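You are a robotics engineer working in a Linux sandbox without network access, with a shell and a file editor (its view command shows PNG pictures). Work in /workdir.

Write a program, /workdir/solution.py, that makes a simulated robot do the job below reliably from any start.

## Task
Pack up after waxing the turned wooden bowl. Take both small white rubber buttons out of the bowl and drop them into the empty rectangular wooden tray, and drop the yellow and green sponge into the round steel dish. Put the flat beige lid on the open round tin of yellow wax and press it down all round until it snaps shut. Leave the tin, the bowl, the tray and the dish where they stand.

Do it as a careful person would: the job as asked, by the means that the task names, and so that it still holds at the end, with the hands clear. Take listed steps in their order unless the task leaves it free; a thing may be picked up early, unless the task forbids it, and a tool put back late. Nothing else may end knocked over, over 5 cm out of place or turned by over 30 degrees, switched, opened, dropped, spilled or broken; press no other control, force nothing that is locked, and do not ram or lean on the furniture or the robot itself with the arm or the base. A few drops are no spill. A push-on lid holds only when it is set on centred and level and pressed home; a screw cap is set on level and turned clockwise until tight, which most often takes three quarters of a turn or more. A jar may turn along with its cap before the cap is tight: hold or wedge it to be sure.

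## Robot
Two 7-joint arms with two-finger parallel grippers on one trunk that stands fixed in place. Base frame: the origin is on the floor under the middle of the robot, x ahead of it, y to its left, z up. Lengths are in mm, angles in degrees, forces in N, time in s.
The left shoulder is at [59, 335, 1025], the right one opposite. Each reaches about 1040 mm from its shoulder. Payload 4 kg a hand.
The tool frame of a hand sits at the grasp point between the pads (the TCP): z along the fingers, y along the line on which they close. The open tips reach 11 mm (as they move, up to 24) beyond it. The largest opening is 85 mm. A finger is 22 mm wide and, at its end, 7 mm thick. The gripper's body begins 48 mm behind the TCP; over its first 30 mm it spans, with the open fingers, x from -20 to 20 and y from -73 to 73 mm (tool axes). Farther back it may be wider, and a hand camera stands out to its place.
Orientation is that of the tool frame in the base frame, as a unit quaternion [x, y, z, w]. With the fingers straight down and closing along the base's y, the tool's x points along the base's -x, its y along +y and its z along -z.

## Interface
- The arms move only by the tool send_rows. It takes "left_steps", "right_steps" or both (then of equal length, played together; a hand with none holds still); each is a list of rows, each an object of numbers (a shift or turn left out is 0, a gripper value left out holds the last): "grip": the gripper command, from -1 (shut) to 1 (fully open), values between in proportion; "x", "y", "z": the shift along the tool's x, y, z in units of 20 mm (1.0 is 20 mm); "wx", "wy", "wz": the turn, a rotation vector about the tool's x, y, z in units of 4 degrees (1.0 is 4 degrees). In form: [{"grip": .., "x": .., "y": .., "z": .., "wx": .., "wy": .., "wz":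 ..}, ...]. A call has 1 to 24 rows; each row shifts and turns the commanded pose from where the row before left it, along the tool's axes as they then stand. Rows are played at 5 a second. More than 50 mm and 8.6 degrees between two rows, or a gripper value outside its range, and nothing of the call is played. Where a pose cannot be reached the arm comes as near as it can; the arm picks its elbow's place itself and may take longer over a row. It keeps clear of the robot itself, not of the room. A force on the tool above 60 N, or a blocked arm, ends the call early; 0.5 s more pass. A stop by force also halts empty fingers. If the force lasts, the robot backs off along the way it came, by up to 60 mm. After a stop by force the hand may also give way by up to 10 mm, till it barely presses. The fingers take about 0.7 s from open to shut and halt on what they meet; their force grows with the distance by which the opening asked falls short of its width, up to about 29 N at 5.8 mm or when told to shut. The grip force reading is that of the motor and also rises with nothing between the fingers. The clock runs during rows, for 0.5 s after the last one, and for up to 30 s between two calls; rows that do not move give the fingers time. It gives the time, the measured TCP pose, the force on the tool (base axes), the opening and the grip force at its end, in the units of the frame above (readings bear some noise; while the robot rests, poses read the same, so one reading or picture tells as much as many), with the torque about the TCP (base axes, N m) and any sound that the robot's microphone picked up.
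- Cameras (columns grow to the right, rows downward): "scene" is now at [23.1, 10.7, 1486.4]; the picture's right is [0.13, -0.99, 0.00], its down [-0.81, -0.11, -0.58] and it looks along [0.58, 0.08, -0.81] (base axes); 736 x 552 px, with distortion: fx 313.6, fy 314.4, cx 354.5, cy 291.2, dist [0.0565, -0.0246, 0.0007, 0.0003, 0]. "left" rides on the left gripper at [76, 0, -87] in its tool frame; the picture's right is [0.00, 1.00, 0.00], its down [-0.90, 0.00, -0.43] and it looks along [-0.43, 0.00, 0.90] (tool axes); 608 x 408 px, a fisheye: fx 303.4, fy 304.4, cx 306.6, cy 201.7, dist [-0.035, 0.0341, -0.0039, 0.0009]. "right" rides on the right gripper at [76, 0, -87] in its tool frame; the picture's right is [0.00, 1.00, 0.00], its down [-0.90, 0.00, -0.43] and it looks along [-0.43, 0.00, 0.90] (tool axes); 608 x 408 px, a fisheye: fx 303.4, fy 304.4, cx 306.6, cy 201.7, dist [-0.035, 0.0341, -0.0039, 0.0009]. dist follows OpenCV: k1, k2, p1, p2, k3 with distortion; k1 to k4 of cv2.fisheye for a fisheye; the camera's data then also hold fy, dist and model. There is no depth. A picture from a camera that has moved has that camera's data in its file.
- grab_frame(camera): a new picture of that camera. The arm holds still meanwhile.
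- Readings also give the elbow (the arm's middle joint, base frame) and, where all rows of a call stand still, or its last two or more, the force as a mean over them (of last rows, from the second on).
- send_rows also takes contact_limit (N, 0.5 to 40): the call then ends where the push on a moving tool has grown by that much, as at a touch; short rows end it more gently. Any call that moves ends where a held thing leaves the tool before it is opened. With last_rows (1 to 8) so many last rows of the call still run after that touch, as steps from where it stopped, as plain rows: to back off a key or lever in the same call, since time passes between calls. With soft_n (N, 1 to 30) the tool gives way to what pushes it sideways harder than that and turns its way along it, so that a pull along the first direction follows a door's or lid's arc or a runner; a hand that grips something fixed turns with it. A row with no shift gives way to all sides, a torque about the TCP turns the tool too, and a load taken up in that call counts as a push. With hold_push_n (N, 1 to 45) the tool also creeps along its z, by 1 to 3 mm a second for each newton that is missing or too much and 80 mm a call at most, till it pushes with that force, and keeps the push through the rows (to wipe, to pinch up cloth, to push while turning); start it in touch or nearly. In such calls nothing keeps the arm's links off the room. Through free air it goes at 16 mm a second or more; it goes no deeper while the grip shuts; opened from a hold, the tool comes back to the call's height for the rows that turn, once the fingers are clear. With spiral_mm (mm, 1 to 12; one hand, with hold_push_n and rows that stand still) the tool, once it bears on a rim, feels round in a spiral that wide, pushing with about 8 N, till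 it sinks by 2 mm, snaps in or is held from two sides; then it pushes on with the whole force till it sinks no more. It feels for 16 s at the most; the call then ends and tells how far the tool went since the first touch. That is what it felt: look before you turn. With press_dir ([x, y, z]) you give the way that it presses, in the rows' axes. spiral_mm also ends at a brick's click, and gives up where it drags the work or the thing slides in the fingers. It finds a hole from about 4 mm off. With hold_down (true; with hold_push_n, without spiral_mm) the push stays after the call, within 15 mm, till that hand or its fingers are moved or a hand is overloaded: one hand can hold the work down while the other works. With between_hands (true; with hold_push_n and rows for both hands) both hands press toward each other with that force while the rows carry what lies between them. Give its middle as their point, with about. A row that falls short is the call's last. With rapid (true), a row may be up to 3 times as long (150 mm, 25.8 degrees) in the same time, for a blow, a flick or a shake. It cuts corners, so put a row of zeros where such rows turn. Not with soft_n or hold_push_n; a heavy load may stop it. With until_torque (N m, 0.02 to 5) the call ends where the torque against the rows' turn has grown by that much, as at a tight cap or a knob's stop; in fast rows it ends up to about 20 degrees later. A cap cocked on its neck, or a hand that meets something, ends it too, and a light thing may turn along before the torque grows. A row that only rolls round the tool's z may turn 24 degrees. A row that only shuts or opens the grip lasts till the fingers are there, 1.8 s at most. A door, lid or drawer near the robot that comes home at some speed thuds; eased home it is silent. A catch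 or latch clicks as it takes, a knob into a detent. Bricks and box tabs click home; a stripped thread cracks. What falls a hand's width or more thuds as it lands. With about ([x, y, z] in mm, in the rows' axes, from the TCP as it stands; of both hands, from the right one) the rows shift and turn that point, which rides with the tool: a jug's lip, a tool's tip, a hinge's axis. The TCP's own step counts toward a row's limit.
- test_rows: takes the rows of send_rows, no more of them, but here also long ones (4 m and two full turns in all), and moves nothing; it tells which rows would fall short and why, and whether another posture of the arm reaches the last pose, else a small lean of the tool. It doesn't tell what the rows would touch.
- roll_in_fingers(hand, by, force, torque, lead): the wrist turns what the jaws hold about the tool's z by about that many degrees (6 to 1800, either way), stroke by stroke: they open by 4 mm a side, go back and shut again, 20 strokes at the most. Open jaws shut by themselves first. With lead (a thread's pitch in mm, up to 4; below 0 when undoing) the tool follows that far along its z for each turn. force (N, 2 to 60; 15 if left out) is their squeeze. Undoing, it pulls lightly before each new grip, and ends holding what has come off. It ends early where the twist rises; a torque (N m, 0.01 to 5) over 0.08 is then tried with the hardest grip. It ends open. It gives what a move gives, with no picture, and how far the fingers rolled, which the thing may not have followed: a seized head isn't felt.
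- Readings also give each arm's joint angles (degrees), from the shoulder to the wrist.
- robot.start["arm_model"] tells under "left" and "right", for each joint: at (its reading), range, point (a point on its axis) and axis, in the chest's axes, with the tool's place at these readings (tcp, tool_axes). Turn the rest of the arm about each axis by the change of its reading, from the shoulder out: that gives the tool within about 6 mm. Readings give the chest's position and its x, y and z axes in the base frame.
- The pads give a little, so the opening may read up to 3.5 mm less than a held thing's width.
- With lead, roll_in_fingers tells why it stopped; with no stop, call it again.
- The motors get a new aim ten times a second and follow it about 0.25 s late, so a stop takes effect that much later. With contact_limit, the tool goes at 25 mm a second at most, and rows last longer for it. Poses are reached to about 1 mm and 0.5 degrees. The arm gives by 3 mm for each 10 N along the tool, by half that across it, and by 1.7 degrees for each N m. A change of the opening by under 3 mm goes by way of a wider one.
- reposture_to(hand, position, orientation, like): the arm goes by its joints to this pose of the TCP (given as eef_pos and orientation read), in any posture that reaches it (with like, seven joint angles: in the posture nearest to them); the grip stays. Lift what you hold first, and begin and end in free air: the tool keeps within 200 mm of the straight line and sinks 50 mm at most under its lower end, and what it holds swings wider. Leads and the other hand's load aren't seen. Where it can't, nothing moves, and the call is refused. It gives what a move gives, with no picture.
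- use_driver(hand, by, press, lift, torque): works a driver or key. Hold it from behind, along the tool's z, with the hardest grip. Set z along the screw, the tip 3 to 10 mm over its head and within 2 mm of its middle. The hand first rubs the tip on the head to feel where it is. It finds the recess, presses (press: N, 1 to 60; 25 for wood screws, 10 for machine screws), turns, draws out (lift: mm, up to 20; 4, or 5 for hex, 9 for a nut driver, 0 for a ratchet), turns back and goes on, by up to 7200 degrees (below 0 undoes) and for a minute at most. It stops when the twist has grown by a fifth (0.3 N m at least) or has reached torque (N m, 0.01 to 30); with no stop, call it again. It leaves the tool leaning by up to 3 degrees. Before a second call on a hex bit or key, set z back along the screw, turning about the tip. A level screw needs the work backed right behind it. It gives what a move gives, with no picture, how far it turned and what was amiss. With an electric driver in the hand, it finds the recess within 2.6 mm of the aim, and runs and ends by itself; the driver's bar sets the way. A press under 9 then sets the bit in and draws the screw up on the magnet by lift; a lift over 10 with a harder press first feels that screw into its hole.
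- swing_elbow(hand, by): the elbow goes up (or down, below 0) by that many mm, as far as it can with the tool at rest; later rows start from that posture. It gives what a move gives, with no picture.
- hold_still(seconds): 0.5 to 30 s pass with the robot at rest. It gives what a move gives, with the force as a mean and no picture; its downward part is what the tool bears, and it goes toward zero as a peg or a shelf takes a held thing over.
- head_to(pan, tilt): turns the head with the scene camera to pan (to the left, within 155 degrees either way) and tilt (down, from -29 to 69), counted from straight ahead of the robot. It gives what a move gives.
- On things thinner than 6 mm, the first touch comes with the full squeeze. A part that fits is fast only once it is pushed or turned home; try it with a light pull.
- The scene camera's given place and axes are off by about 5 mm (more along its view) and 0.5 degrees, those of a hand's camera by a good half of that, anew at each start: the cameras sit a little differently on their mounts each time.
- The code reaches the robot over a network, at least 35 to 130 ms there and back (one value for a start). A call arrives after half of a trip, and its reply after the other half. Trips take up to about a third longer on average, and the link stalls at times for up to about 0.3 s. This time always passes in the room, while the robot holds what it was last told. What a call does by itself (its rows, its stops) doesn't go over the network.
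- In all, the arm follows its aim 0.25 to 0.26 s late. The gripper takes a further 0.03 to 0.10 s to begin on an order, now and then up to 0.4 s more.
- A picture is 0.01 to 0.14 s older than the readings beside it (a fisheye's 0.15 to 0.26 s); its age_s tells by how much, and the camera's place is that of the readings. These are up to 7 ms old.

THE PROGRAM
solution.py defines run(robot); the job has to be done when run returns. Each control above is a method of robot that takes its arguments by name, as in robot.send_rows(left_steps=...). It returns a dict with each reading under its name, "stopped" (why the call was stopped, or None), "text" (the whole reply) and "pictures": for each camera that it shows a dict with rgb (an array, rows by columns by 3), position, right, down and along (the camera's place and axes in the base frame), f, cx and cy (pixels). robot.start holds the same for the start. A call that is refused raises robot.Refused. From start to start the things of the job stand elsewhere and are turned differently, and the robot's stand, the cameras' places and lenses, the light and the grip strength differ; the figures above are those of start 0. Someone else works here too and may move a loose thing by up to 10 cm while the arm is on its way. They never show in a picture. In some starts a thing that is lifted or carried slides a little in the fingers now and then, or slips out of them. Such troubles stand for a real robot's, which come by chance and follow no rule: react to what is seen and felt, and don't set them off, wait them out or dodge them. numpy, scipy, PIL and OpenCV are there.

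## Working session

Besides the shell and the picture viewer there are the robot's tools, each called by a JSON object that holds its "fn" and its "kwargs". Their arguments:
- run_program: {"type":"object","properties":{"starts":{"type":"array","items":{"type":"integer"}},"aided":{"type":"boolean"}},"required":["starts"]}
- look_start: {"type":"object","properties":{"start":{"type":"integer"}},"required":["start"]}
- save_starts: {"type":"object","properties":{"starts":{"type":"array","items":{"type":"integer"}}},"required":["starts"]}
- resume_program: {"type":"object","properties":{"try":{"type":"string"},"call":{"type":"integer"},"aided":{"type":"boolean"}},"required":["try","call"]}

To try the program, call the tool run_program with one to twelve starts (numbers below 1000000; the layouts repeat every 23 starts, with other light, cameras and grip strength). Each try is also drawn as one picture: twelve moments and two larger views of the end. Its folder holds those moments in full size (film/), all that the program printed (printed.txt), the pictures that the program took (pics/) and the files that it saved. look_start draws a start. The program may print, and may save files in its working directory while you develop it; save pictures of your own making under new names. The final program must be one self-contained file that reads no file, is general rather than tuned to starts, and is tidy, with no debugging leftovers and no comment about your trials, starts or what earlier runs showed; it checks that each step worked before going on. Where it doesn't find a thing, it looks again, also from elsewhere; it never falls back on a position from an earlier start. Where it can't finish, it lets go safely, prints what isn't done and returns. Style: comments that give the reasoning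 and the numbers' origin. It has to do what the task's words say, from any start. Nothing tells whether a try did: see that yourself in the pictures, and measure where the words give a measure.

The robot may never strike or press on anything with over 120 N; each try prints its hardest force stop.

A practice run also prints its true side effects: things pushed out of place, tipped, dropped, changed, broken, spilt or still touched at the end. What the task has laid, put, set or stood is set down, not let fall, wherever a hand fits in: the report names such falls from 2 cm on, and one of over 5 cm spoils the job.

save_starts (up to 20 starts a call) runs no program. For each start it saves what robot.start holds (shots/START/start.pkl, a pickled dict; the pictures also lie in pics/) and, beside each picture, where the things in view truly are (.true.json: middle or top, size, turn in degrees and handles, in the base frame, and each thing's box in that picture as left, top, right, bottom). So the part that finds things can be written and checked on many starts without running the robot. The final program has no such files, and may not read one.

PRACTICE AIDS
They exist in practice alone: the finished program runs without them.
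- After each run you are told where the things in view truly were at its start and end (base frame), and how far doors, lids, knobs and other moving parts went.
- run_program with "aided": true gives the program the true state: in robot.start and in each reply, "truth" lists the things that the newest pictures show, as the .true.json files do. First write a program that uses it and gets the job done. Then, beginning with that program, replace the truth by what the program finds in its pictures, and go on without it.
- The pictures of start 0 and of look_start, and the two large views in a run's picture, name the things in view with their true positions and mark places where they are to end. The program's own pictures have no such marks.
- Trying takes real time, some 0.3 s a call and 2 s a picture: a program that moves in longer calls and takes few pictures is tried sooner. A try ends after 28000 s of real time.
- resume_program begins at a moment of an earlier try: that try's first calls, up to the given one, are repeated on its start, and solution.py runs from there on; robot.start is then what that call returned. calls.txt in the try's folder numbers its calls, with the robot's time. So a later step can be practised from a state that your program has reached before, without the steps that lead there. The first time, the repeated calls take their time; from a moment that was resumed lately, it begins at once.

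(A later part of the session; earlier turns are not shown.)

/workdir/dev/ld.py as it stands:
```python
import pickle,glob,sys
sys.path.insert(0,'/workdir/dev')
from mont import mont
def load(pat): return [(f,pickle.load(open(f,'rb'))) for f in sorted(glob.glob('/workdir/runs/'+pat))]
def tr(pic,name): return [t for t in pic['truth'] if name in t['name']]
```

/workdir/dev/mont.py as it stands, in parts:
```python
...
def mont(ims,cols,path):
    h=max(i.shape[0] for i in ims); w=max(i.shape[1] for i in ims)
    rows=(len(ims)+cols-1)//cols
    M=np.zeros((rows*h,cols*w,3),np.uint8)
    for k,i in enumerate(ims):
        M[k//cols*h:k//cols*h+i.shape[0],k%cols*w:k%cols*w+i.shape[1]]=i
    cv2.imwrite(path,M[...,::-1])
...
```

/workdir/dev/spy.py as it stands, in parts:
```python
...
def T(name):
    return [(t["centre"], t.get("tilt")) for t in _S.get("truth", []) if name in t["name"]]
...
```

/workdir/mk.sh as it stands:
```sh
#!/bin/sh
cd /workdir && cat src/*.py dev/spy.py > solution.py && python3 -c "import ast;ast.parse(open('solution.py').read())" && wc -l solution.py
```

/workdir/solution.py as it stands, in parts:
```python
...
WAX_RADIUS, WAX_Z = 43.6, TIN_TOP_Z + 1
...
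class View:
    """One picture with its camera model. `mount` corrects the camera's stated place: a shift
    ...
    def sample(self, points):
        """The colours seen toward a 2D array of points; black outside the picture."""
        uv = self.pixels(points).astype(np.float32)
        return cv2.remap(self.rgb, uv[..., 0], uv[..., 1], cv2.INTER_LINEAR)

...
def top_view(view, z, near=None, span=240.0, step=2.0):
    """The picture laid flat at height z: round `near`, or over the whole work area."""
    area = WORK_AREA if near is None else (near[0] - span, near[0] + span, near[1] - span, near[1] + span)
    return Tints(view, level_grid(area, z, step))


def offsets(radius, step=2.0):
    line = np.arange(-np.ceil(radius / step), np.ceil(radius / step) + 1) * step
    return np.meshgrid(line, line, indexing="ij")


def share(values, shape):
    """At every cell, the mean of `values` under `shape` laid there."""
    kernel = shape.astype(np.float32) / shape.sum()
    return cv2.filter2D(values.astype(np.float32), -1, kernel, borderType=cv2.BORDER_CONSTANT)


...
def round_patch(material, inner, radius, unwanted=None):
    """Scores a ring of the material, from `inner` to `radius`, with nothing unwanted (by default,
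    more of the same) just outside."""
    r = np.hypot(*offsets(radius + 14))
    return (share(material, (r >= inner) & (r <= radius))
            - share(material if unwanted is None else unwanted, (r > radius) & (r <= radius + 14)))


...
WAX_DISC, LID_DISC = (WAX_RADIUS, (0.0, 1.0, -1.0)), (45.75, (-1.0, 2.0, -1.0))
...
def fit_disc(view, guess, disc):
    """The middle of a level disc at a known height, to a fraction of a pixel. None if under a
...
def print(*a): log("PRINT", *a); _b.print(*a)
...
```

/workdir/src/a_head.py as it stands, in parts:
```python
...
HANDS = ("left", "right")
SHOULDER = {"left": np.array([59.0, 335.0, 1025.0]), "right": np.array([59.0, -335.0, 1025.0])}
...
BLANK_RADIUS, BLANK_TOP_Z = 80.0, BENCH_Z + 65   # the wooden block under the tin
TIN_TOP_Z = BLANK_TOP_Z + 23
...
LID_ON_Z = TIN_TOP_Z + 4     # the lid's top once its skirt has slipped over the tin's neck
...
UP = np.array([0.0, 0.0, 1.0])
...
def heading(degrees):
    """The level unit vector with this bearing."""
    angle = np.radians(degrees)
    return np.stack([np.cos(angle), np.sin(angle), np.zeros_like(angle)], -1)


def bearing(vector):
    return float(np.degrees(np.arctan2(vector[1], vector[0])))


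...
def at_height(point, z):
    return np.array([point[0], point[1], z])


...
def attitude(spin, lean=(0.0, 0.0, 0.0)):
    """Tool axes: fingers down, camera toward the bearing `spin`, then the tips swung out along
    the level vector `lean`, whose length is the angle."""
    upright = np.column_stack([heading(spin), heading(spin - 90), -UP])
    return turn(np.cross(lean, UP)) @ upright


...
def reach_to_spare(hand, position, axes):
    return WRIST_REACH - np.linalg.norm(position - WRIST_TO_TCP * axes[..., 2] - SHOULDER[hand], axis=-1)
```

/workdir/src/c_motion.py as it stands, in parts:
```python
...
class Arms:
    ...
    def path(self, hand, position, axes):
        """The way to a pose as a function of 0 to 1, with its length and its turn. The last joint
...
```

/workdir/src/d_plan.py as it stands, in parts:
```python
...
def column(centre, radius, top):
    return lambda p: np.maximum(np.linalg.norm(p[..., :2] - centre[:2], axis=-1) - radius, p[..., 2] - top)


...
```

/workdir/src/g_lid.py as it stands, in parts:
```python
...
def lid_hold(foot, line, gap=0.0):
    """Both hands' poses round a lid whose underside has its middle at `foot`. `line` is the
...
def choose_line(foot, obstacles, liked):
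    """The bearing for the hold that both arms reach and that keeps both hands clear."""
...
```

```bash
cd /workdir; cat dev/mont.py; cat > dev/t20.py <<'E'
import sys; sys.path.insert(0,'/workdir/dev'); sys.path.insert(0,'/workdir')
from ld import *
import numpy as np, cv2
from PIL import Image
ims=[]
for n in ('025_start11/snap_182_left.pkl','025_start11/snap_187_left.pkl'):
    for f,p in load(n): ims.append(np.asarray(p['rgb']))
import glob
for s in (12,10):
    fs=[(f,p) for f,p in load(f'025_start{s}/snap_*_left.pkl')]
    ims.append(np.asarray(fs[-1][1]['rgb']))
Image.fromarray(np.vstack([np.hstack(ims[:2]),np.hstack(ims[2:4])]).astype(np.uint8)).save('view/a.png')
E
python3 dev/t20.py
```

```text
import pickle,sys,cv2,numpy as np
def mont(ims,cols,path):
    h=max(i.shape[0] for i in ims); w=max(i.shape[1] for i in ims)
    rows=(len(ims)+cols-1)//cols
    M=np.zeros((rows*h,cols*w,3),np.uint8)
    for k,i in enumerate(ims):
        M[k//cols*h:k//cols*h+i.shape[0],k%cols*w:k%cols*w+i.shape[1]]=i
    cv2.imwrite(path,M[...,::-1])
if __name__=='__main__':
    for name,ss in (('a',range(0,6)),('b',range(6,12)),('c',range(12,18)),('d',range(18,24))):
        ims=[]
        for s in ss:
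            d=pickle.load(open(f'shots/{s}/start.pkl','rb'))
            im=d['pictures']['scene']['rgb'].copy()
            cv2.putText(im,str(s),(10,540),0,1,(255,255,0),2)
            ims.append(im)
        mont(ims,3,f'view/m_{name}.png')
```

View /workdir/view/a.png

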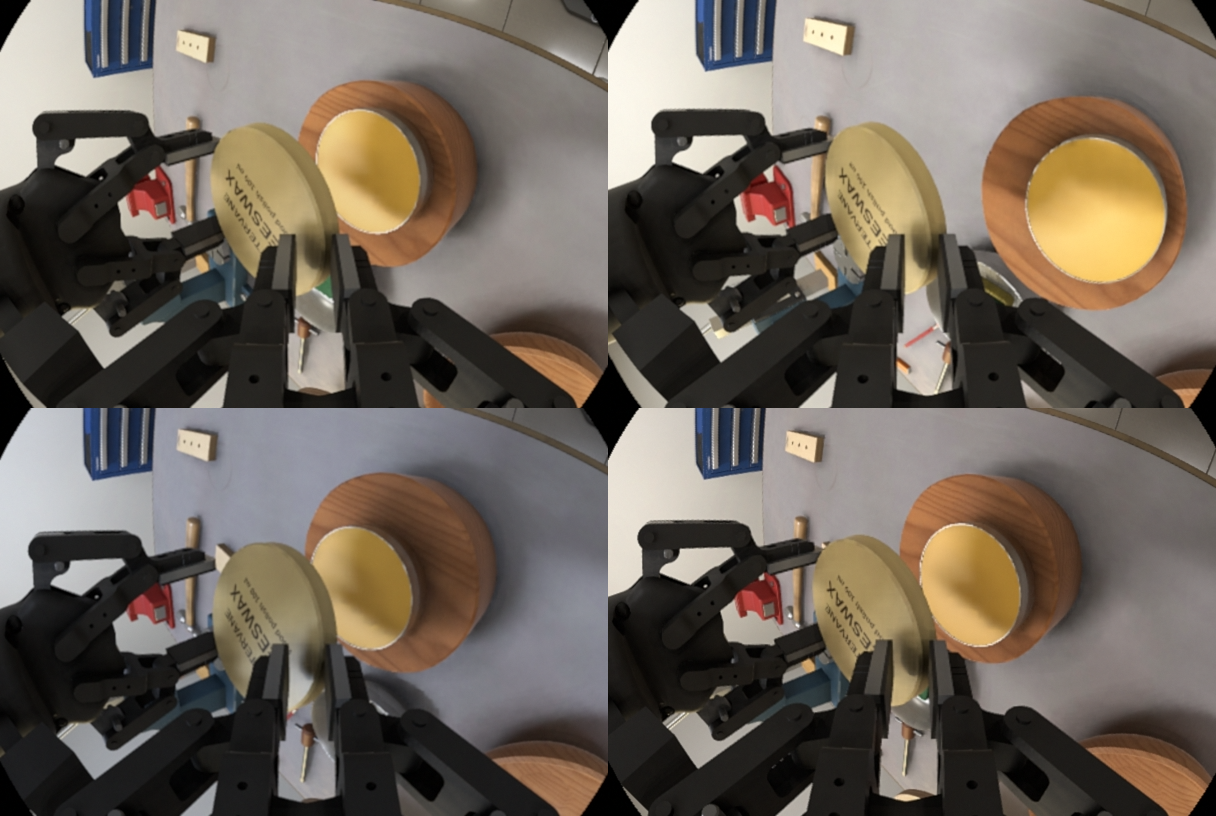

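```bash
cd /workdir; cat > dev/t21.py <<'E'
import sys; sys.path.insert(0,'/workdir/dev'); sys.path.insert(0,'/workdir')
from ld import *
import numpy as np, cv2
from solution import *
import solution as S
ims=[]
for n in ('025_start11/snap_182_left.pkl','025_start11/snap_187_left.pkl','025_start11/snap_195_left.pkl'):
    for f,p in load(n):
        v=View(p); t=np.array(tr(p,'tin of')[0]['centre'],float); t[2]=WAX_Z
        flat=top_view(v,WAX_Z,t,120,2.0)
        r = np.hypot(*offsets(WAX_RADIUS + 24))
        ow=share(flat.wood, (r > WAX_RADIUS + 4) & (r < WAX_RADIUS + 24))
        sc=round_patch(flat.wax, 0, WAX_RADIUS)
        c=np.unravel_index(sc.argmax(),sc.shape)
        import builtins; builtins.print(f,v.grey,sc.max(),ow[c],flat.points[c],fit_disc(v,t,WAX_DISC))
        im=v.sample(flat.points).astype(np.uint8)
        m=np.stack([flat.wax,flat.wood,flat.beige],-1).astype(np.uint8)*255
        ims+= [cv2.resize(x,None,fx=3,fy=3,interpolation=0) for x in (im,m)]
        builtins.print(np.round(flat.red[45:76:3,45:76:3],2)*100, np.round(flat.yellow[45:76:3,45:76:3],2)*100, np.round(flat.light[45:76:3,45:76:3],2)*100,sep='\n') if '182' in f else 0
mont(ims,4,'view/a.png')
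E
python3 dev/t21.py
```

```text
/workdir/runs/025_start11/snap_182_left.pkl [166.9 160.8 157.7] 0.5782501 0.5913141 [ 607. -134.  939.] [ 608.4 -134.1  939. ]
[[ 9. 11. 14. 17. 20. 22. 23. 23. 23. 23. 23.]
 [ 9. 10. 13. 16. 18. 21. 22. 22. 23. 23. 23.]
 [10. 11. 14. 16. 18. 21. 23. 23. 23. 23. 23.]
 [10. 12. 14. 16. 18. 19. 22. 24. 23. 23. 23.]
 [11. 13. 15. 17. 19. 20. 22. 25. 24. 24. 23.]
 [12. 15. 17. 18. 19. 21. 24. 24. 25. 25. 24.]
 [12. 15. 17. 19. 20. 21. 22. 23. 23. 23. 23.]
 [12. 13. 15. 15. 16. 17. 17. 16. 17. 19. 19.]
 [11. 10. 11. 12. 12. 11. 12. 11. 12. 12. 13.]
 [11. 12. 10. 10. 10. 10. 10. 11. 10. 11. 11.]
 [12. 12. 13. 10. 10. 10. 11. 11. 11. 11. 12.]]
[[27. 44. 50. 55. 63. 81. 89. 90. 90. 92. 90.]
 [42. 42. 47. 52. 62. 78. 92. 90. 90. 90. 90.]
 [40. 41. 43. 48. 54. 70. 89. 91. 90. 92. 91.]
 [39. 39. 41. 45. 49. 62. 79. 91. 92. 91. 92.]
 [39. 41. 43. 46. 50. 59. 72. 93. 94. 93. 91.]
 [40. 43. 48. 51. 59. 73. 88. 91. 92. 93. 93.]
 [41. 42. 47. 55. 60. 69. 76. 75. 76. 82. 89.]
 [40. 40. 42. 41. 43. 44. 45. 47. 46. 52. 55.]
 [41. 38. 38. 37. 37. 37. 36. 37. 38. 39. 41.]
 [43. 45. 37. 37. 36. 36. 35. 36. 37. 37. 40.]
 [43. 43. 46. 37. 37. 38. 37. 37. 39. 41. 40.]]
[[ 25.  25.  20.  12.   5.  -6. -11. -13. -13. -15. -15.]
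 [ 27.  25.  21.  14.   5.  -6. -13. -15. -15. -16. -15.]
 [ 26.  24.  18.  12.   4.  -8. -17. -20. -18. -18. -16.]
 [ 25.  21.  17.  10.   3.  -6. -17. -24. -23. -21. -19.]
 [ 23.  18.  14.   8.  -0. -10. -19. -26. -25. -23. -21.]
 [ 20.  16.   9.   2.  -7. -20. -29. -27. -28. -26. -24.]
 [ 19.  15.   8.  -2. -11. -18. -21. -21. -23. -22. -25.]
 [ 21.  19.  15.  11.   9.   8.   5.   6.   5.   0.  -4.]
 [  7.  24.  23.  22.  22.  22.  21.  22.  22.  21.  20.]
 [-28. -16.  25.  25.  26.  25.  25.  25.  26.  25.  25.]
 [-29. -29. -22.  25.  25.  25.  25.  24.  24.  24.  22.]]
/workdir/runs/025_start11/snap_187_left.pkl [182.6 176.5 173.2] 0.9565961 0.76224947 [ 607. -134.  939.] [ 608.1 -134.6  939. ]
/workdir/runs/025_start11/snap_195_left.pkl [158.3 152.6 149.8] 0.5956105 0.5835189 [ 607. -134.  939.] [ 608.4 -134.1  939. ]
```

View /workdir/view/a.png

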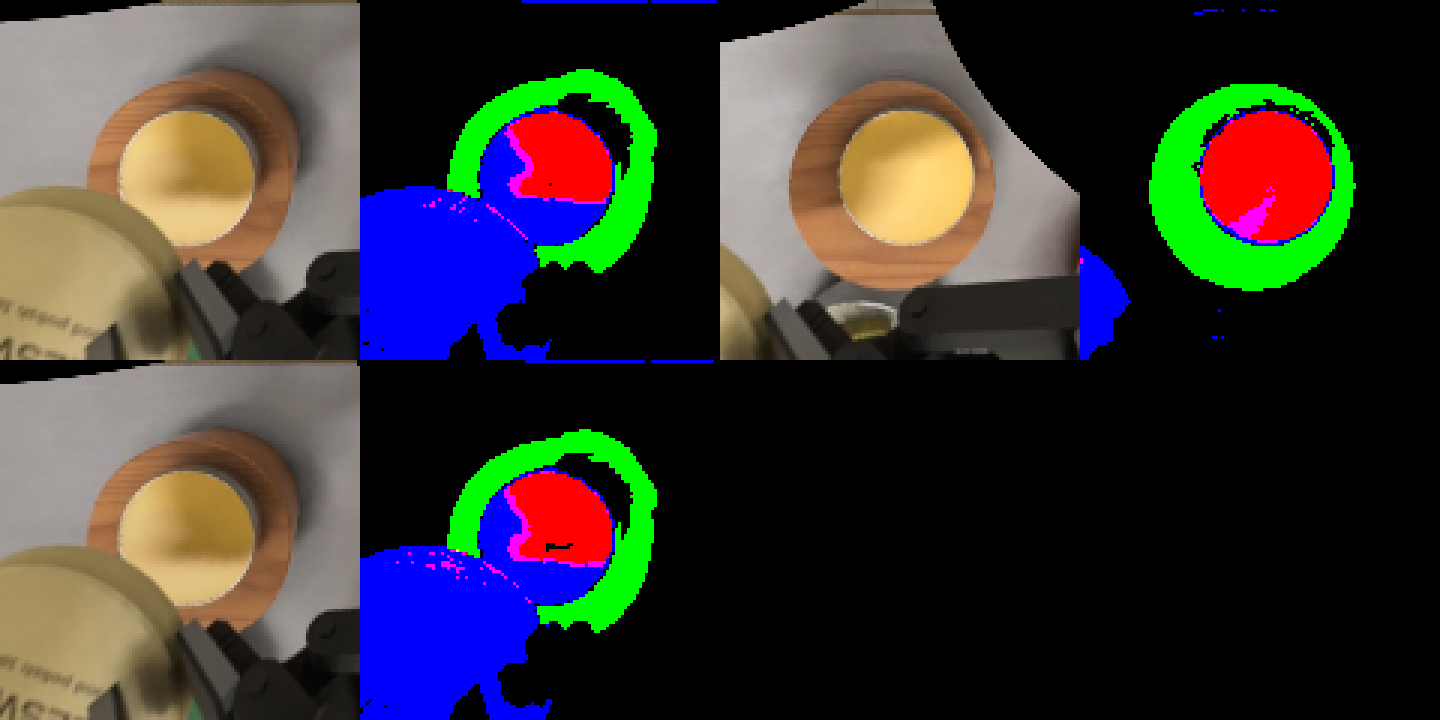

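```bash
cd /workdir; cat runs/025_start17/log.txt | cut -c1-250 | sed -n 1,40p; sed -n 118,145p runs/025_start17/calls.txt | cut -c1-200; cat runs/025_start17/printed.txt; cat dev/reg.py
```

```text
[45#23] mount left [-1.9  0.5 -4.8 -0.2 -0.1  0.5] [ 684.8 -178.3  939. ] 0.2 [([684, -179, 927], 0)]
[53#31] plan 4.03 [777.   86.2 891.3] (-69.49759167262638, ([  8.8, -23.4,   0. ])) 37.0 [779.4  79.9 891. ] (19, 19, 34.0) [([778, 80, 874], 0), ([822, 80, 874], 0)] [([800, 32, 870], None)]
[66#37] at [ 0.6 -1.  -1.7] [ 0.4 -0.2 -1.6]
[67#38] gripped 18.8 [ 0.6 -0.5  0.4]
[81#45] set [-0.6 -1.1  0.1] (-3.6395992149514655, ([24.9, -1.6,  0. ])) 18.8
[91#55] there [(([608.8, 297.7, 889. ]), 34.0)] [([608, 297, 872], 0), ([822, 80, 874], 0)] [([800, 32, 870], None)]
[102#64] plan 1.87 [816.1  78.3 894.7] (54.37622190153033, ([24.6,  6.3,  0. ])) 37.0 [822.7  80.  891. ] (19, 19, 34.0) [([608, 297, 872], 0), ([822, 80, 874], 0)] [([800, 32, 870], None)]
[114#71] at [-2.2 -0.9  0.7] [ 0.3  0.3 -0.6]
[115#72] gripped 18.7 [-0.5 -0.4 -0.1]
[128#79] set [-0.   1.7 -2.7] (5.430160766259241, ([ 20.9, -14.4,   0. ])) 18.7
[138#89] there [(([608.7, 297.8, 889. ]), 34.0), (([610.4, 382.8, 874. ]), 19.0)] [([608, 297, 872], 0), ([610, 378, 864], 83)] [([800, 32, 870], None)]
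[168#109] mount right [ 2.6 -0.3 -2.   0.1  0.3 -0.4] [ 683.6 -180.   939. ] 0.18 [([684, -179, 927], 0)]
[176#117] plan 4.09 [794.6  30.9 887.7] (-3.759672694095545, ([29.9, -2. ,  0. ])) 72.0 [800.5  30.5 883. ] (54, 40, 26.0) [([608, 297, 872], 0), ([610, 378, 864], 83)] [([800, 32, 870], None)]
[187#123] at [0.7 0.5 0.2] [0.4 0.3 0.4]
[192#124] gripped 7.1 [-0.8  0.5  9.7]
[205#132] set [-1.3  3.   5. ] (8.900054418731068, ([29.6,  4.6,  0. ])) 4.6
[211#138] MOVED steel parts dish [ 871. -207.  873.] -> [ 867. -188.  873.] since 198.0 hands [1021, 170]
[214#142] there [(([ 862. , -160.9,  880. ]), 26.0)] [([608, 297, 872], 0), ([610, 378, 864], 83)] [([862, -160, 867], None)]
[219#146] tin [ 683.6 -180.   939. ] [ 683.5 -180.1  939. ] [([684, -179, 927], 0)]
[241#158] line 125.0 lid [ 630. -392.  850.] [ 629.6 -391.4  860. ] [([630, -390, 855], 0)]
[245#161] left touch [-0.2  0.2 -1.9]
[248#162] right touch [ 0.4  1.5 -0.9]
[251#167] bias -1.67 [-0.4  0.5  0. ]
[257#171]   held [ 629.6 -392.7  871.2] [ 3.2 -4.6] sag 8.46 [([630, -392, 866], 5)] [ 51.  59.   1.  57. -11.  20. 103.] [-24.  52. -34.  63.  28.  72. 117.]
[259#174]   held [ 630.1 -393.1  875.5] [-1.4  1.7] sag -3.38 [([630, -392, 870], 2)] [ 51.  58.   1.  56. -11.  21. 103.] [-24.  52. -34.  63.  28.  72. 117.]
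[262#177]   held [ 629.8 -393.3  874. ] [-0.3  0.1] sag -0.39 [([630, -392, 869], 0)] [ 51.  59.   1.  56. -11.  20. 103.] [-24.  52. -34.  63.  28.  72. 117.]
[267#180]   held [ 630.6 -393.5 1029.9] [-1.3  1.5] sag -3.0 [([630, -392, 1025], 2)] [51. 52.  2. 42. -8. 42. 98.] [-20.  47. -34.  42.  25.  96. 123.]
[269#183]   held [ 630.8 -393.3 1028.6] [ 0.  -0.2] sag 0.27 [([631, -392, 1024], 1)] [51. 52.  2. 42. -8. 41. 98.] [-20.  47. -34.  42.  25.  96. 123.]
[276#186] MOVED wax tin lid [ 631. -392. 1024.] -> [ 684. -181. 1025.] since 269.4 hands [269, 175]
[276#186] wax [ 683.5 -180.1  939. ] [ 683.5 -178.1  939. ] [ 685.  -178.6  939. ] [([684, -179, 927], 0)]
[277#188]   held [ 683.4 -182.2 1029.6] [ 1.5 -3.8] sag 6.11 [([684, -181, 1025], 4)] [ 12.  47. -28.  57. -16.  48. 145.] [  5.  56. -27.  21.  24. 106.  90.]
[280#191]   held [ 683.2 -182.6 1031.8] [-0.3  0.8] sag -1.23 [([684, -181, 1027], 0)] [ 12.  47. -28.  56. -16.  49. 145.] [  5.  55. -27.  21.  24. 106.  90.]
[283#194]   held [ 685.  -181.4  957.6] [-0.6  1. ] sag -1.65 [([685, -180, 952], 1)] [ 10.  51. -30.  63. -16.  39. 150.] [  1.  54. -28.  38.  23.  91.  86.]
[286#197]   held [ 684.  -180.6  951.7] [-0.4  0.7] sag -1.2 [([684, -179, 947], 0)] [ 10.  51. -31.  64. -16.  38. 150.] [  1.  54. -28.  40.  23.  90.  86.]
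[288#200]   held [ 682.9 -179.4  950.8] [-0.4  0.2] sag -0.39 [([683, -178, 946], 0)] [ 10.  51. -31.  65. -16.  38. 151.] [  1.  54. -28.  40.  23.  90.  86.]
[290#203]   held [ 684.2 -180.5  950.1] [-0.4  0.1] sag -0.26 [([684, -179, 945], 0)] [ 10.  52. -31.  64. -16.  38. 150.] [  1.  54. -28.  40.  23.  90.  86.]
[292#206]   held [ 683.8 -179.9  951.1] [-0.2  0.5] sag -0.73 [([684, -179, 946], 0)] [ 10.  51. -31.  64. -16.  38. 150.] [  1.  54. -28.  40.  23.  90.  86.]
[311#216] inspect [ 679.5 -180.1  942. ] (([ 679.7, -178.2,  945.4]), ([ 3.5, -2.9])) [([681, -178, 927], 0), ([680, -178, 940], 5)]
[325#227] MOVED tin of beeswax polish [ 681. -178.  927.] -> [ 684. -181.  927.] since 310.9 hands [894, 73]
[325#227] inspect [ 683.5 -182.1  942. ] (([ 683.6, -181.9,  942.5]), ([-0.1, -0.3])) [([684, -181, 927], 0), ([684, -181, 937], 0)]
118 177.9 s send_rows
119 179.0 s send_rows
120 181.0 s send_rows
121 182.0 s send_rows
122 182.8 s send_rows
123 186.7 s send_rows
124 192.3 s send_rows
125 194.1 s send_rows
126 194.9 s send_rows
127 196.9 s send_rows
128 198.0 s hold_still
129 198.2 s grab_frame
130 199.5 s send_rows
131 200.6 s send_rows
132 204.6 s send_rows
133 206.1 s send_rows
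134 208.0 s send_rows
135 209.0 s send_rows
136 210.0 s send_rows
137 211.2 s hold_still
138 211.3 s grab_frame
139 212.4 s send_rows
140 213.4 s send_rows
141 214.5 s hold_still
142 214.6 s grab_frame
143 215.8 s send_rows
144 218.2 s send_rows
145 219.3 s hold_still
exec(open('src/a_head.py').read()); exec(open('src/b_vision.py').read()); exec(open('dev/ld.py').read())
import json
np.set_printoptions(precision=2,suppress=True,linewidth=200)
N={'bowl':'turned','tin':'tin of','lid':'wax tin lid','tray':'button tray','dish':'dish'}
bc=best_cell; last={}
def best_cell(flat,scores,enough,yaw=0.):
    c=np.unravel_index(scores.argmax(),scores.shape); far=np.linalg.norm(flat.points-flat.points[c],axis=-1)>60
    last['s']=(scores.max(),scores[far].max()); return bc(flat,scores,enough,yaw)
S={}; ims=[]
for pat in sys.argv[1:]:
  for f,p in load(pat):
    if 'cam' not in p: continue
    v=View(p); scene=p['cam']=='scene'
    L=tr(p,'wax tin lid'); covered=L and L[0]['centre'][2]>900
    for k,n in N.items():
        t=tr(p,n)
        if not t or (covered and k in('tin','lid')): continue
        c=np.array(t[0]['centre'],float); d=c-v.eye
        if not scene and (d@v.axes[:,2]/np.linalg.norm(d)<np.cos(np.radians(14)) or not 160<np.linalg.norm(d)<450): continue
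        s=FINDERS[k](v,None if scene else c+[20,-10,0]); e=apart(s.at,c) if s else 999
        S.setdefault((k,scene),[]).append((e,*last['s']))
        if e>(18 if scene else 10): print(f[14:],k,round(e),np.array(last['s'])); ims.append(cv2.resize(p['rgb'],(608,408)))
for k in sorted(S):
    a=np.array(S[k]); print(k,len(a),'err max',a[:,0].max().round(1),'score min/med',a[:,1].min().round(2),np.median(a[:,1]).round(2),'second max',a[:,2].max().round(2))
if ims: mont(ims[:9],3,'view/a.png')
```

```bash
cd /workdir; cat > dev/t22.py <<'E'
import sys; sys.path.insert(0,'/workdir/dev')
from ld import *
import numpy as np
ims=[]
for f,p in load('025_start17/snap_1[1-4]*_right.pkl'):
    print(f,p['now']['clock'],p['now']['right_eef_pos'],[(t['name'],t['centre']) for t in p['truth'] if 'dish' in t['name'] or 'sponge' in t['name']])
    ims.append(np.asarray(p['rgb']))
mont(ims[1:7],3,'view/a.png')
E
python3 dev/t22.py
```

```text
/workdir/runs/025_start17/snap_113_right.pkl 173.3 [740.5, 18.1, 1049.1] [('waxing sponge', [800.0, 32.0, 870.0]), ('steel parts dish', [871.0, -207.0, 873.0])]
/workdir/runs/025_start17/snap_117_right.pkl 176.4 [768.8, 33.3, 960.9] [('waxing sponge', [800.0, 32.0, 870.0]), ('steel parts dish', [871.0, -207.0, 873.0])]
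/workdir/runs/025_start17/snap_129_right.pkl 198.0 [807.5, -225.0, 1030.0] [('waxing sponge', [810.0, -221.0, 995.0]), ('steel parts dish', [871.0, -207.0, 873.0])]
/workdir/runs/025_start17/snap_138_right.pkl 211.2 [809.1, -218.8, 1031.9] [('waxing sponge', [862.0, -160.0, 867.0]), ('steel parts dish', [867.0, -188.0, 873.0])]
/workdir/runs/025_start17/snap_142_right.pkl 214.5 [828.8, -197.0, 960.1] [('waxing sponge', [862.0, -160.0, 867.0]), ('steel parts dish', [867.0, -188.0, 873.0])]
/workdir/runs/025_start17/snap_146_right.pkl 219.3 [643.5, -191.3, 1008.0] [('waxing sponge', [862.0, -160.0, 867.0]), ('steel parts dish', [867.0, -188.0, 873.0])]
/workdir/runs/025_start17/snap_149_right.pkl 222.5 [610.4, -387.0, 1008.5] [('waxing sponge', [862.0, -160.0, 867.0]), ('steel parts dish', [867.0, -188.0, 873.0])]
```

```bash
cd /workdir; for s in runs/025_start* runs/022_start*; do echo $s; grep -E "\] (at|gripped|set|there) " $s/log.txt | tail -4 | cut -c1-220; done; ls runs/025_start17/film
```

```text
runs/025_start10
[184#123] at [ 0.9 -1.   0.2] [ 1.1 -0.1  0.4]
[187#124] gripped 4.8 [-0.6 -1.   8.3]
[201#132] set [2.5 3.5 6.7] (12.698649063571537, ([39. ,  8.8,  0. ])) 4.8
[211#142] there [(([ 880.3, -146. ,  880. ]), 26.0)] [([600, 371, 872], 0), ([609, 414, 864], 83)] [([881, -146, 867], None)]
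runs/025_start11
[194#122] at [ 0.1 -0.7 -1.1] [-0.2  0.3 -0.4]
[200#123] gripped 5.0 [-0.5 -0.3 10.9]
[212#131] set [ 0.7 -1.1  6.6] (11.485416701758606, ([24.5,  5. ,  0. ])) 5.0
[222#141] there [(([ 813.3, -183.7,  880. ]), 26.0)] [([605, 388, 872], 0), ([597, 426, 864], 83)] [([812, -183, 867], None)]
runs/025_start12
[178#120] at [-0.8 -0.2  0.1] [-1.7  0.8 -0.4]
[181#121] gripped 4.4 [-2.1  0.6 10. ]
[192#129] set [ 0.  -0.1  6.8] (12.973072976608043, ([19.5,  4.5,  0. ])) 4.2
[202#139] there [(([ 840. , -152.7,  880. ]), 26.0)] [([619, 333, 872], 0), ([613, 394, 872], 0)] [([840, -152, 867], None)]
runs/025_start13
[194#125] at [-0.1 -0.3  1.5] [-0.5  0.3  0.2]
[200#126] gripped 5.5 [-1.1  0.2  9.4]
[212#134] set [0.7 3.2 8.7] (12.924758123612055, ([14.6,  3.4,  0. ])) 3.7
[221#144] there [(([ 785.1, -164. ,  880. ]), 26.0)] [([618, 326, 872], 0), ([634, 379, 872], 0)] [([786, -164, 867], None)]
runs/025_start15
[182#124] at [ 0.1 -0.4  1.4] [ 0.6 -0.9  0.7]
[185#125] gripped 3.2 [-0.6  0.5  9.2]
[197#134] set [-0.2  1.4  6.2] (7.83552510648855, ([19.8,  2.7,  0. ])) 3.2
[208#144] there [(([ 824.3, -226.1,  880. ]), 26.0)] [([604, 375, 864], 83), ([537, 331, 864], 83)] [([824, -227, 867], None)]
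runs/025_start17
[187#123] at [0.7 0.5 0.2] [0.4 0.3 0.4]
[192#124] gripped 7.1 [-0.8  0.5  9.7]
[205#132] set [-1.3  3.   5. ] (8.900054418731068, ([29.6,  4.6,  0. ])) 4.6
[214#142] there [(([ 862. , -160.9,  880. ]), 26.0)] [([608, 297, 872], 0), ([610, 378, 864], 83)] [([862, -160, 867], None)]
runs/025_start18
[190#120] at [ 1.4  0.  -0.4] [0.9 0.  1.3]
[192#121] gripped 5.2 [-1.1  0.5  9.9]
[205#129] set [0.9 0.6 7. ] (10.815514161805307, ([24.6,  4.7,  0. ])) 4.7
[215#139] there [(([ 822.5, -191.2,  880. ]), 26.0)] [([668, 465, 872], 0), ([620, 502, 872], 0)] [([823, -190, 867], None)]
runs/025_start19
[184#122] at [-1.  -0.1 -0.3] [ 0.2 -0.4 -0.5]
[186#123] gripped 9.2 [-1.1 -0.2  3.8]
[198#130] set [1.2 0.1 7. ] (9.962765338357732, ([19.7,  3.5,  0. ])) 4.7
[208#140] there [(([ 784.2, -205.3,  880. ]), 26.0)] [([652, 299, 872], 0), ([593, 306, 872], 0)] [([785, -205, 867], None)]
runs/022_start0
runs/022_start2
runs/022_start9
00_0s.png
01_25s.png
02_44s.png
03_69s.png
04_92s.png
05_117s.png
06_138s.png
07_176s.png
08_219s.png
09_275s.png
10_323s.png
11_387s.pnggrep: runs/022_start0/log.txt: No such file or directory
grep: runs/022_start2/log.txt: No such file or directory
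grep: runs/022_start9/log.txt: No such file or directory
```

View /workdir/view/a.png

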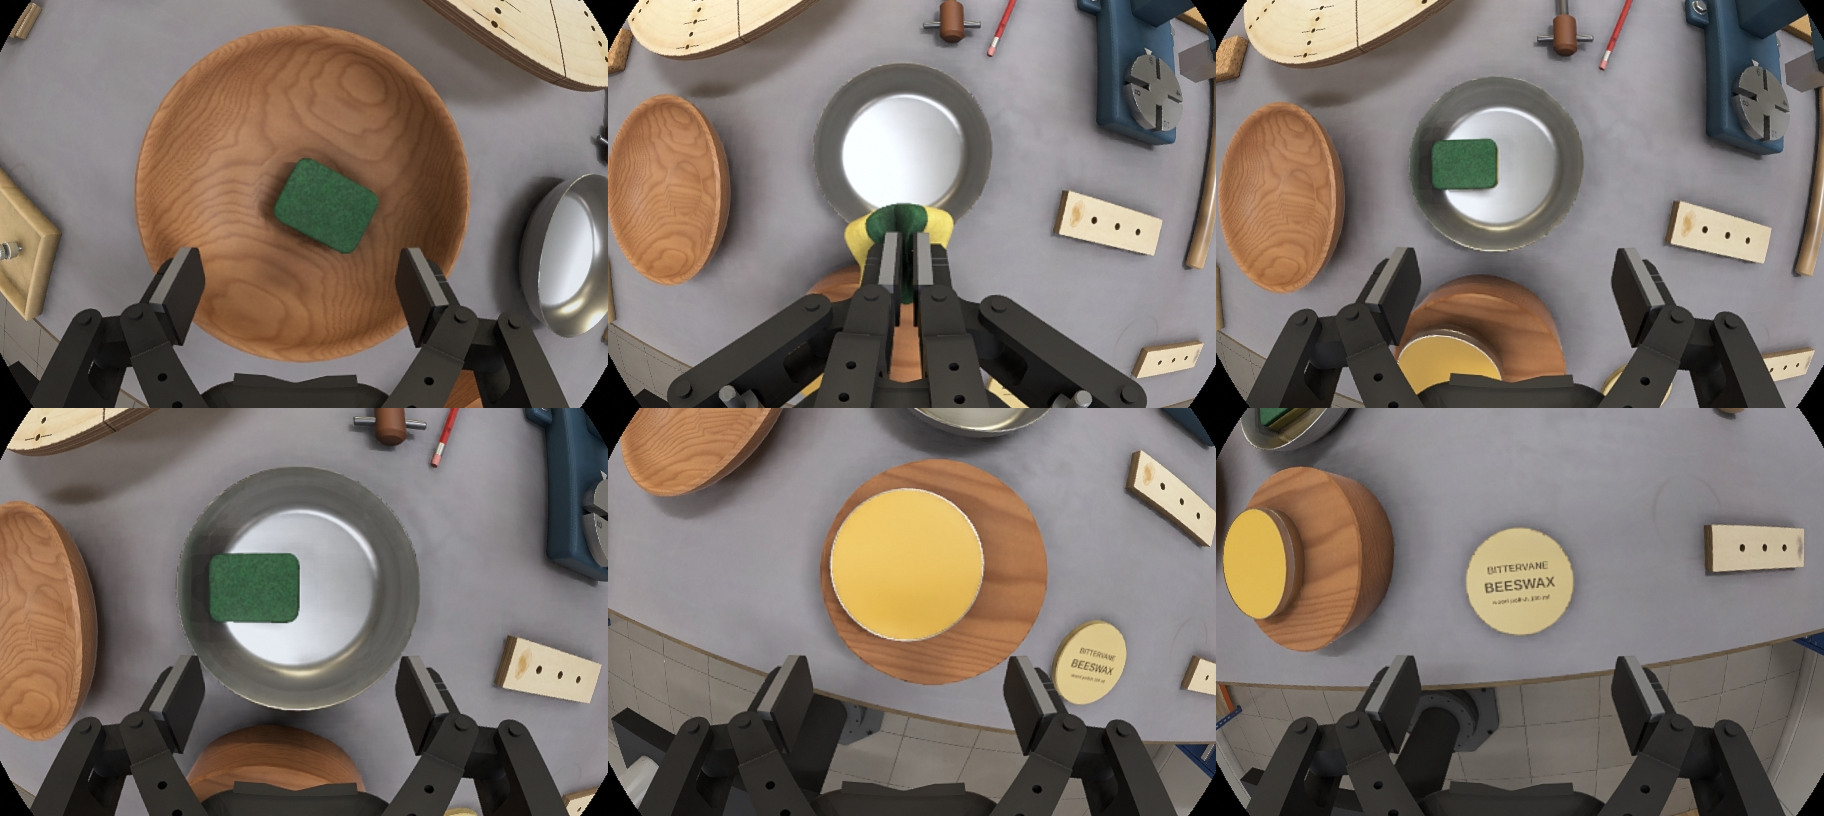

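```bash
cd /workdir; grep -h "plan" runs/025*/log.txt | grep "(54" | cut -c1-130; cat > solution.py <<'E'
def run(robot):
    for g in (72,):
        r=robot.send_rows(right_steps=[{"grip":2*g/85-1}])
        print(g,r["right_grip_width"],r["right_grasp_force"],r["right_wrist_force"],r["stopped"],r["clock"])
        p=robot.grab_frame(camera="right")
        print([(t["name"],t["centre"]) for t in p["truth"] if "dish" in t["name"] or "sponge" in t["name"]])
    for k in range(4):
        import numpy as np
        from scipy.spatial.transform import Rotation as R
        a=R.from_quat(r["right_orientation"]).as_matrix(); d=a.T@[0,0,1.]
        r=robot.send_rows(right_steps=[dict(x=d[0],y=d[1],z=d[2])])
        p=robot.grab_frame(camera="right")
        print(r["right_eef_pos"],r["right_wrist_force"],[(t["name"],t["centre"]) for t in p["truth"] if "dish" in t["name"] or "sponge" in t["name"]])
E
```

```text
[174#117] plan 2.2 [792.9 132.2 887.3] (2.2311102960095974, ([40. ,  1.6,  0. ])) 66.0 [800.5 132.5 883. ] (54, 40, 26.0) [([600, 
[184#117] plan 4.16 [746.   81.9 887.7] (1.0729653743950964, ([25. ,  0.5,  0. ])) 72.0 [751.  82. 883.] (54, 40, 26.0) [([605, 38
[168#114] plan 4.23 [745.4  32.1 887.4] (-2.009771453384136, ([20. , -0.7,  0. ])) 72.0 [749.5  32.  883. ] (54, 40, 26.0) [([619,
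[184#118] plan 4.27 [695.4  82.3 887. ] (3.1386281527872053, ([15. ,  0.8,  0. ])) 72.0 [698.5  82.5 883. ] (54, 40, 26.0) [([618,
[173#119] plan 4.76 [746.4  33.6 887.4] (-1.947014803064928, ([20. , -0.7,  0. ])) 72.0 [750.5  33.5 883. ] (54, 40, 26.0) [([604,
[102#64] plan 1.87 [816.1  78.3 894.7] (54.37622190153033, ([24.6,  6.3,  0. ])) 37.0 [822.7  80.  891. ] (19, 19, 34.0) [([608, 2
[176#117] plan 4.09 [794.6  30.9 887.7] (-3.759672694095545, ([29.9, -2. ,  0. ])) 72.0 [800.5  30.5 883. ] (54, 40, 26.0) [([608,
[180#115] plan 4.52 [744.5  80.9 887.7] (1.0665492714913292, ([25. ,  0.5,  0. ])) 72.0 [749.5  81.  883. ] (54, 40, 26.0) [([668,
[174#117] plan 4.78 [699.   26.7 889.5] (89.79816461518354, ([ 0.1, 20. ,  0. ])) 58.0 [699.   31.5 883. ] (54, 40, 26.0) [([652, 
```

{"fn": "resume_program", "kwargs": {"try": "025_start17", "call": 132, "aided": true}}

```text
start 17: the program ran to its end; ended at 208 s after 10 calls; force stops 0; side effects: none; picture: runs/026_start17/film.png
truly, at the start (base frame, mm): tin of beeswax polish middle [684.0, -179.0, 927.0], turned -156.0 degrees; rubber gripping button middle [778.0, 80.0, 874.0], turned -90.0 degrees; button tray middle [609.0, 329.0, 863.0], turned -93.0 degrees; rubber gripping button middle [822.0, 80.0, 874.0], turned -90.0 degrees; waxing sponge middle [800.0, 32.0, 870.0]; steel parts dish middle [871.0, -207.0, 873.0], turned 179.0 degrees
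truly, at the end (base frame, mm): tin of beeswax polish middle [684.0, -179.0, 927.0], turned -156.0 degrees; rubber gripping button middle [608.0, 298.0, 872.0], turned -24.0 degrees; button tray middle [610.0, 329.0, 863.0], turned -93.0 degrees; rubber gripping button middle [591.0, 360.0, 864.0], turned -154.0 degrees; waxing sponge middle [866.0, -202.0, 867.0]; steel parts dish middle [871.0, -207.0, 873.0], turned 179.0 degrees; cherry bowl blank middle [680.0, -200.0, 882.0], turned -90.0 degrees; long chuck key middle [1096.0, -223.0, 859.0], turned -82.0 degrees; fourth plywood jaw middle [1060.0, -87.0, 935.0], slid to -0.0 (shut 0.0, open 18.0); pencil middle [1070.0, -300.0, 854.0], turned -15.0 degrees; drilled plywood strip middle [835.0, -450.0, 858.0], turned -94.0 degrees; turned cherry bowl middle [800.0, 50.0, 882.0], turned -90.0 degrees; third plywood jaw middle [1009.0, 35.0, 935.0], slid to 0.0 (shut 0.0, open 18.0); slotted anvil plate middle [985.0, -461.0, 898.0], turned to 0.0 degrees (shut 0.0, open 270.0); press ram middle [999.0, -460.0, 1054.0], slid to 0.0 (shut 0.0, open 29.0); scroll chuck middle [1096.0, 0.0, 879.0], turned 23.0 degrees
truly, parts that move: tool drawer slides from 0 (shut) to 330 (open) mm: 0 at the start, 0 to 0 on the way, 0 at the end; third plywood jaw slides from 0 (shut) to 18 (open) mm: 0 at the start, 0 to 0 on the way, 0 at the end; fourth plywood jaw slides from 0 (shut) to 18 (open) mm: -0 at the start, -0 to -0 on the way, -0 at the end; second plywood jaw slides from 0 (shut) to 18 (open) mm: 0 at the start, 0 to 0 on the way, 0 at the end; first plywood jaw slides from 0 (shut) to 18 (open) mm: 0 at the start, 0 to 0 on the way, 0 at the end; fixings drawer slides from 0 (shut) to 330 (open) mm: 0 at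 the start, 0 to 0 on the way, 0 at the end; press ram slides from 0 (shut) to 29 (open) mm: 0 at the start, 0 to 0 on the way, 0 at the end; slotted anvil plate turns from 0 (shut) to 270 (open) degrees: 0 at the start, 0 to 0 on the way, 0 at the end
72 72.4 0.1 [-1.3, 0.1, -0.8] None 203.4
[('waxing sponge', [866.0, -202.0, 867.0]), ('steel parts dish', [871.0, -207.0, 873.0])]
[864.5, -201.7, 919.9] [-0.4, 0.8, 1.3] [('waxing sponge', [866.0, -202.0, 867.0]), ('steel parts dish', [871.0, -207.0, 873.0])]
[864.8, -201.1, 940.6] [1.2, 0.1, -1.2] [('waxing sponge', [866.0, -202.0, 867.0]), ('steel parts dish', [871.0, -207.0, 873.0])]
[865.8, -202.4, 959.7] [-0.3, -0.4, -0.1] [('waxing sponge', [866.0, -202.0, 867.0]), ('steel parts dish', [871.0, -207.0, 873.0])]
[865.0, -203.2, 981.8] [0.1, 0.6, 0.6] [('waxing sponge', [866.0, -202.0, 867.0]), ('steel parts dish', [871.0, -207.0, 873.0])]
```

```bash
cd /workdir; cat > solution.py <<'E'
def run(robot):
    import numpy as np
    from scipy.spatial.transform import Rotation as R
    for g in (58,50,46,42,38,34,30):
        r=robot.send_rows(right_steps=[{"grip":2*g/85-1}])
        print(g,r["right_grip_width"],r["right_grasp_force"],r["right_wrist_force"],r["stopped"],r["clock"])
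    a=R.from_quat(r["right_orientation"]).as_matrix(); d=a.T@[0,0,1.]
    r=robot.send_rows(right_steps=[dict(x=d[0],y=d[1],z=d[2])]*6)
    p=robot.grab_frame(camera="right")
    print(r["right_grip_width"],r["right_grasp_force"],r["right_eef_pos"],r["right_wrist_force"],[(t["name"],t["centre"]) for t in p["truth"] if "dish" in t["name"] or "sponge" in t["name"]])
    r=robot.send_rows(right_steps=[dict(x=-d[0],y=-d[1],z=-d[2])]*6)
    r=robot.send_rows(right_steps=[{"grip":2*72/85-1}])
    r=robot.send_rows(right_steps=[dict(x=d[0],y=d[1],z=d[2])]*6)
    for g in (30,72,38,72,24):
        r=robot.send_rows(right_steps=[{"grip":2*g/85-1}])
        print(g,r["right_grip_width"],r["right_grasp_force"],r["right_wrist_force"],r["stopped"],r["clock"])
E
```

```text
(no output)
```

{"fn": "resume_program", "kwargs": {"try": "025_start17", "call": 123, "aided": true}}

```text
start 17: the program ran to its end; ended at 210 s after 17 calls; force stops 0; side effects: none; picture: runs/027_start17/film.png
truly, at the start (base frame, mm): tin of beeswax polish middle [684.0, -179.0, 927.0], turned -156.0 degrees; rubber gripping button middle [778.0, 80.0, 874.0], turned -90.0 degrees; button tray middle [609.0, 329.0, 863.0], turned -93.0 degrees; rubber gripping button middle [822.0, 80.0, 874.0], turned -90.0 degrees; waxing sponge middle [800.0, 32.0, 870.0]; steel parts dish middle [871.0, -207.0, 873.0], turned 179.0 degrees
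truly, at the end (base frame, mm): tin of beeswax polish middle [684.0, -179.0, 927.0], turned -156.0 degrees; rubber gripping button middle [608.0, 298.0, 872.0], turned -24.0 degrees; button tray middle [610.0, 329.0, 863.0], turned -93.0 degrees; rubber gripping button middle [591.0, 360.0, 864.0], turned -154.0 degrees; waxing sponge middle [801.0, 33.0, 870.0]; steel parts dish middle [871.0, -207.0, 873.0], turned 179.0 degrees; turned cherry bowl middle [800.0, 50.0, 882.0], turned -90.0 degrees; third plywood jaw middle [1009.0, 35.0, 935.0], slid to 0.0 (shut 0.0, open 18.0); cherry bowl blank middle [680.0, -200.0, 882.0], turned -90.0 degrees; tool drawer middle [729.0, 0.0, 719.0], slid to 0.0 (shut 0.0, open 330.0); fourth plywood jaw middle [1060.0, -87.0, 935.0], slid to -0.0 (shut 0.0, open 18.0); pronged t-nut middle [1116.0, 92.0, 950.0], turned -25.0 degrees; pronged t-nut middle [1135.0, 72.0, 950.0], turned -70.0 degrees; second plywood jaw middle [1131.0, 87.0, 935.0], slid to 0.0 (shut 0.0, open 18.0); sanding block middle [985.0, 300.0, 865.0], turned -86.0 degrees; long chuck key middle [1096.0, -223.0, 859.0], turned -82.0 degrees
truly, parts that move: tool drawer slides from 0 (shut) to 330 (open) mm: 0 at the start, 0 to 0 on the way, 0 at the end; third plywood jaw slides from 0 (shut) to 18 (open) mm: 0 at the start, 0 to 0 on the way, 0 at the end; fourth plywood jaw slides from 0 (shut) to 18 (open) mm: -0 at the start, -0 to -0 on the way, -0 at the end; second plywood jaw slides from 0 (shut) to 18 (open) mm: 0 at the start, 0 to 0 on the way, 0 at the end; first plywood jaw slides from 0 (shut) to 18 (open) mm: 0 at the start, 0 to 0 on the way, 0 at the end; fixings drawer slides from 0 (shut) to 330 (open) mm: 0 at the start, 0 to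 0 on the way, 0 at the end; press ram slides from 0 (shut) to 29 (open) mm: 0 at the start, 0 to 0 on the way, 0 at the end; slotted anvil plate turns from 0 (shut) to 270 (open) degrees: 0 at the start, 0 to 0 on the way, 0 at the end
58 58.6 1.3 [0.8, -0.3, 0.4] None 188.6
50 49.0 3.2 [-0.6, 0.6, 2.0] None 189.7
46 46.9 3.5 [-0.5, -0.7, 2.0] None 190.7
42 42.5 4.5 [0.0, -0.3, 2.6] None 191.5
38 39.4 3.9 [0.3, 0.1, 3.2] None 193.1
34 35.6 4.5 [-1.1, 0.8, 4.1] None 194.6
30 32.0 5.5 [-1.7, -0.2, 4.4] None 196.1
30.8 3.7 [794.7, 32.5, 1005.7] [0.8, -0.6, -0.7] [('waxing sponge', [802.0, 33.0, 978.0]), ('steel parts dish', [871.0, -207.0, 873.0])]
30 29.3 0.0 [0.9, -0.2, -0.4] None 205.2
72 72.3 0.1 [0.1, -0.6, -0.5] None 206.5
38 38.0 0.0 [-1.0, -0.7, -0.1] None 207.7
72 71.9 0.1 [0.0, -0.5, -0.9] None 208.9
24 24.4 0.1 [0.6, -0.5, 0.3] None 210.3
```

```bash
cd /workdir; ./mk.sh; cat > dev/t23.py <<'E'
import sys,json,glob; sys.path.insert(0,'/workdir')
import builtins; P=builtins.print
from solution import *
for s in range(23):
    d=json.load(open(glob.glob(f'shots/{s}/pics/*scene*.true.json')[0]))
    L=d if isinstance(d,list) else d.get('things')
    g=lambda n:[np.array(t.get('centre') or t.get('middle'),float) for t in L if n in t['name']]
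    try: tin=g('tin of')[0]; lid=g('wax tin lid')[0]
    except Exception as e: P(s,'missing',[t['name'] for t in L if 'tin' in t['name']]); continue
    obs=[column(tin,80,BLANK_TOP_Z)]
    t=at_height(tin,TIN_TOP_Z); line=choose_line(t,obs,105.)
    h=lid_hold(t+80*UP,line); fr=bearing(tin-SHOULDER['right']); ax=attitude(fr)
    l2=choose_line(at_height(lid,850),obs,125.); h2=lid_hold(at_height(lid,TIN_TOP_Z+80),l2)
    P(s,tin[:2],lid[:2],'line',line,[round(float(reach_to_spare(k,*h[k]))) for k in HANDS],'lid',l2,[round(float(reach_to_spare(k,*h2[k]))) for k in HANDS],'press',round(float(reach_to_spare('right',at_height(tin,LID_ON_Z+36)+30*heading(fr),ax))),'nudge',round(float(reach_to_spare('right',at_height(tin,LID_ON_Z+40)+64*heading(fr),ax))))
E
python3 dev/t23.py
```

```text
1330 solution.py
0 missing ['tin of beeswax polish']
1 missing ['tin of beeswax polish']
2 [ 645. -148.] [ 580. -340.] line 105.0 [113, 21] lid 125.0 [98, 75] press 19 nudge -14
3 [ 609. -129.] [ 580. -340.] line 105.0 [151, 47] lid 125.0 [98, 75] press 45 nudge 12
4 [674. -77.] [ 630. -290.] line 105.0 [109, -21] lid 125.0 [101, 34] press -29 nudge -62
5 missing ['tin of beeswax polish']
6 [ 650. -146.] [ 580. -340.] line 105.0 [110, 16] lid 125.0 [98, 75] press 14 nudge -19
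7 [ 601. -139.] [ 530. -340.] line 105.0 [154, 56] lid 125.0 [126, 118] press 55 nudge 22
8 missing ['tin of beeswax polish']
9 [ 596. -142.] [ 530. -340.] line 105.0 [157, 61] lid 125.0 [126, 118] press 60 nudge 27
10 [675. -82.] [ 630. -290.] line 105.0 [107, -21] lid 125.0 [101, 34] press -28 nudge -61
11 [ 611. -138.] [ 580. -340.] line 105.0 [146, 48] lid 125.0 [98, 75] press 46 nudge 13
12 missing ['tin of beeswax polish']
13 [ 555. -150.] [ 530. -340.] line 105.0 [187, 97] lid 130.0 [124, 115] press 98 nudge 65
14 missing ['tin of beeswax polish']
15 missing ['tin of beeswax polish']
16 missing ['tin of beeswax polish']
17 missing ['tin of beeswax polish']
18 missing ['tin of beeswax polish']
19 missing ['tin of beeswax polish']
20 missing ['tin of beeswax polish']
21 [ 555. -100.] [ 530. -290.] line 105.0 [205, 84] lid 130.0 [162, 117] press 80 nudge 48
22 [ 622. -135.] [ 580. -340.] line 105.0 [137, 38] lid 125.0 [98, 75] press 36 nudge 3
```

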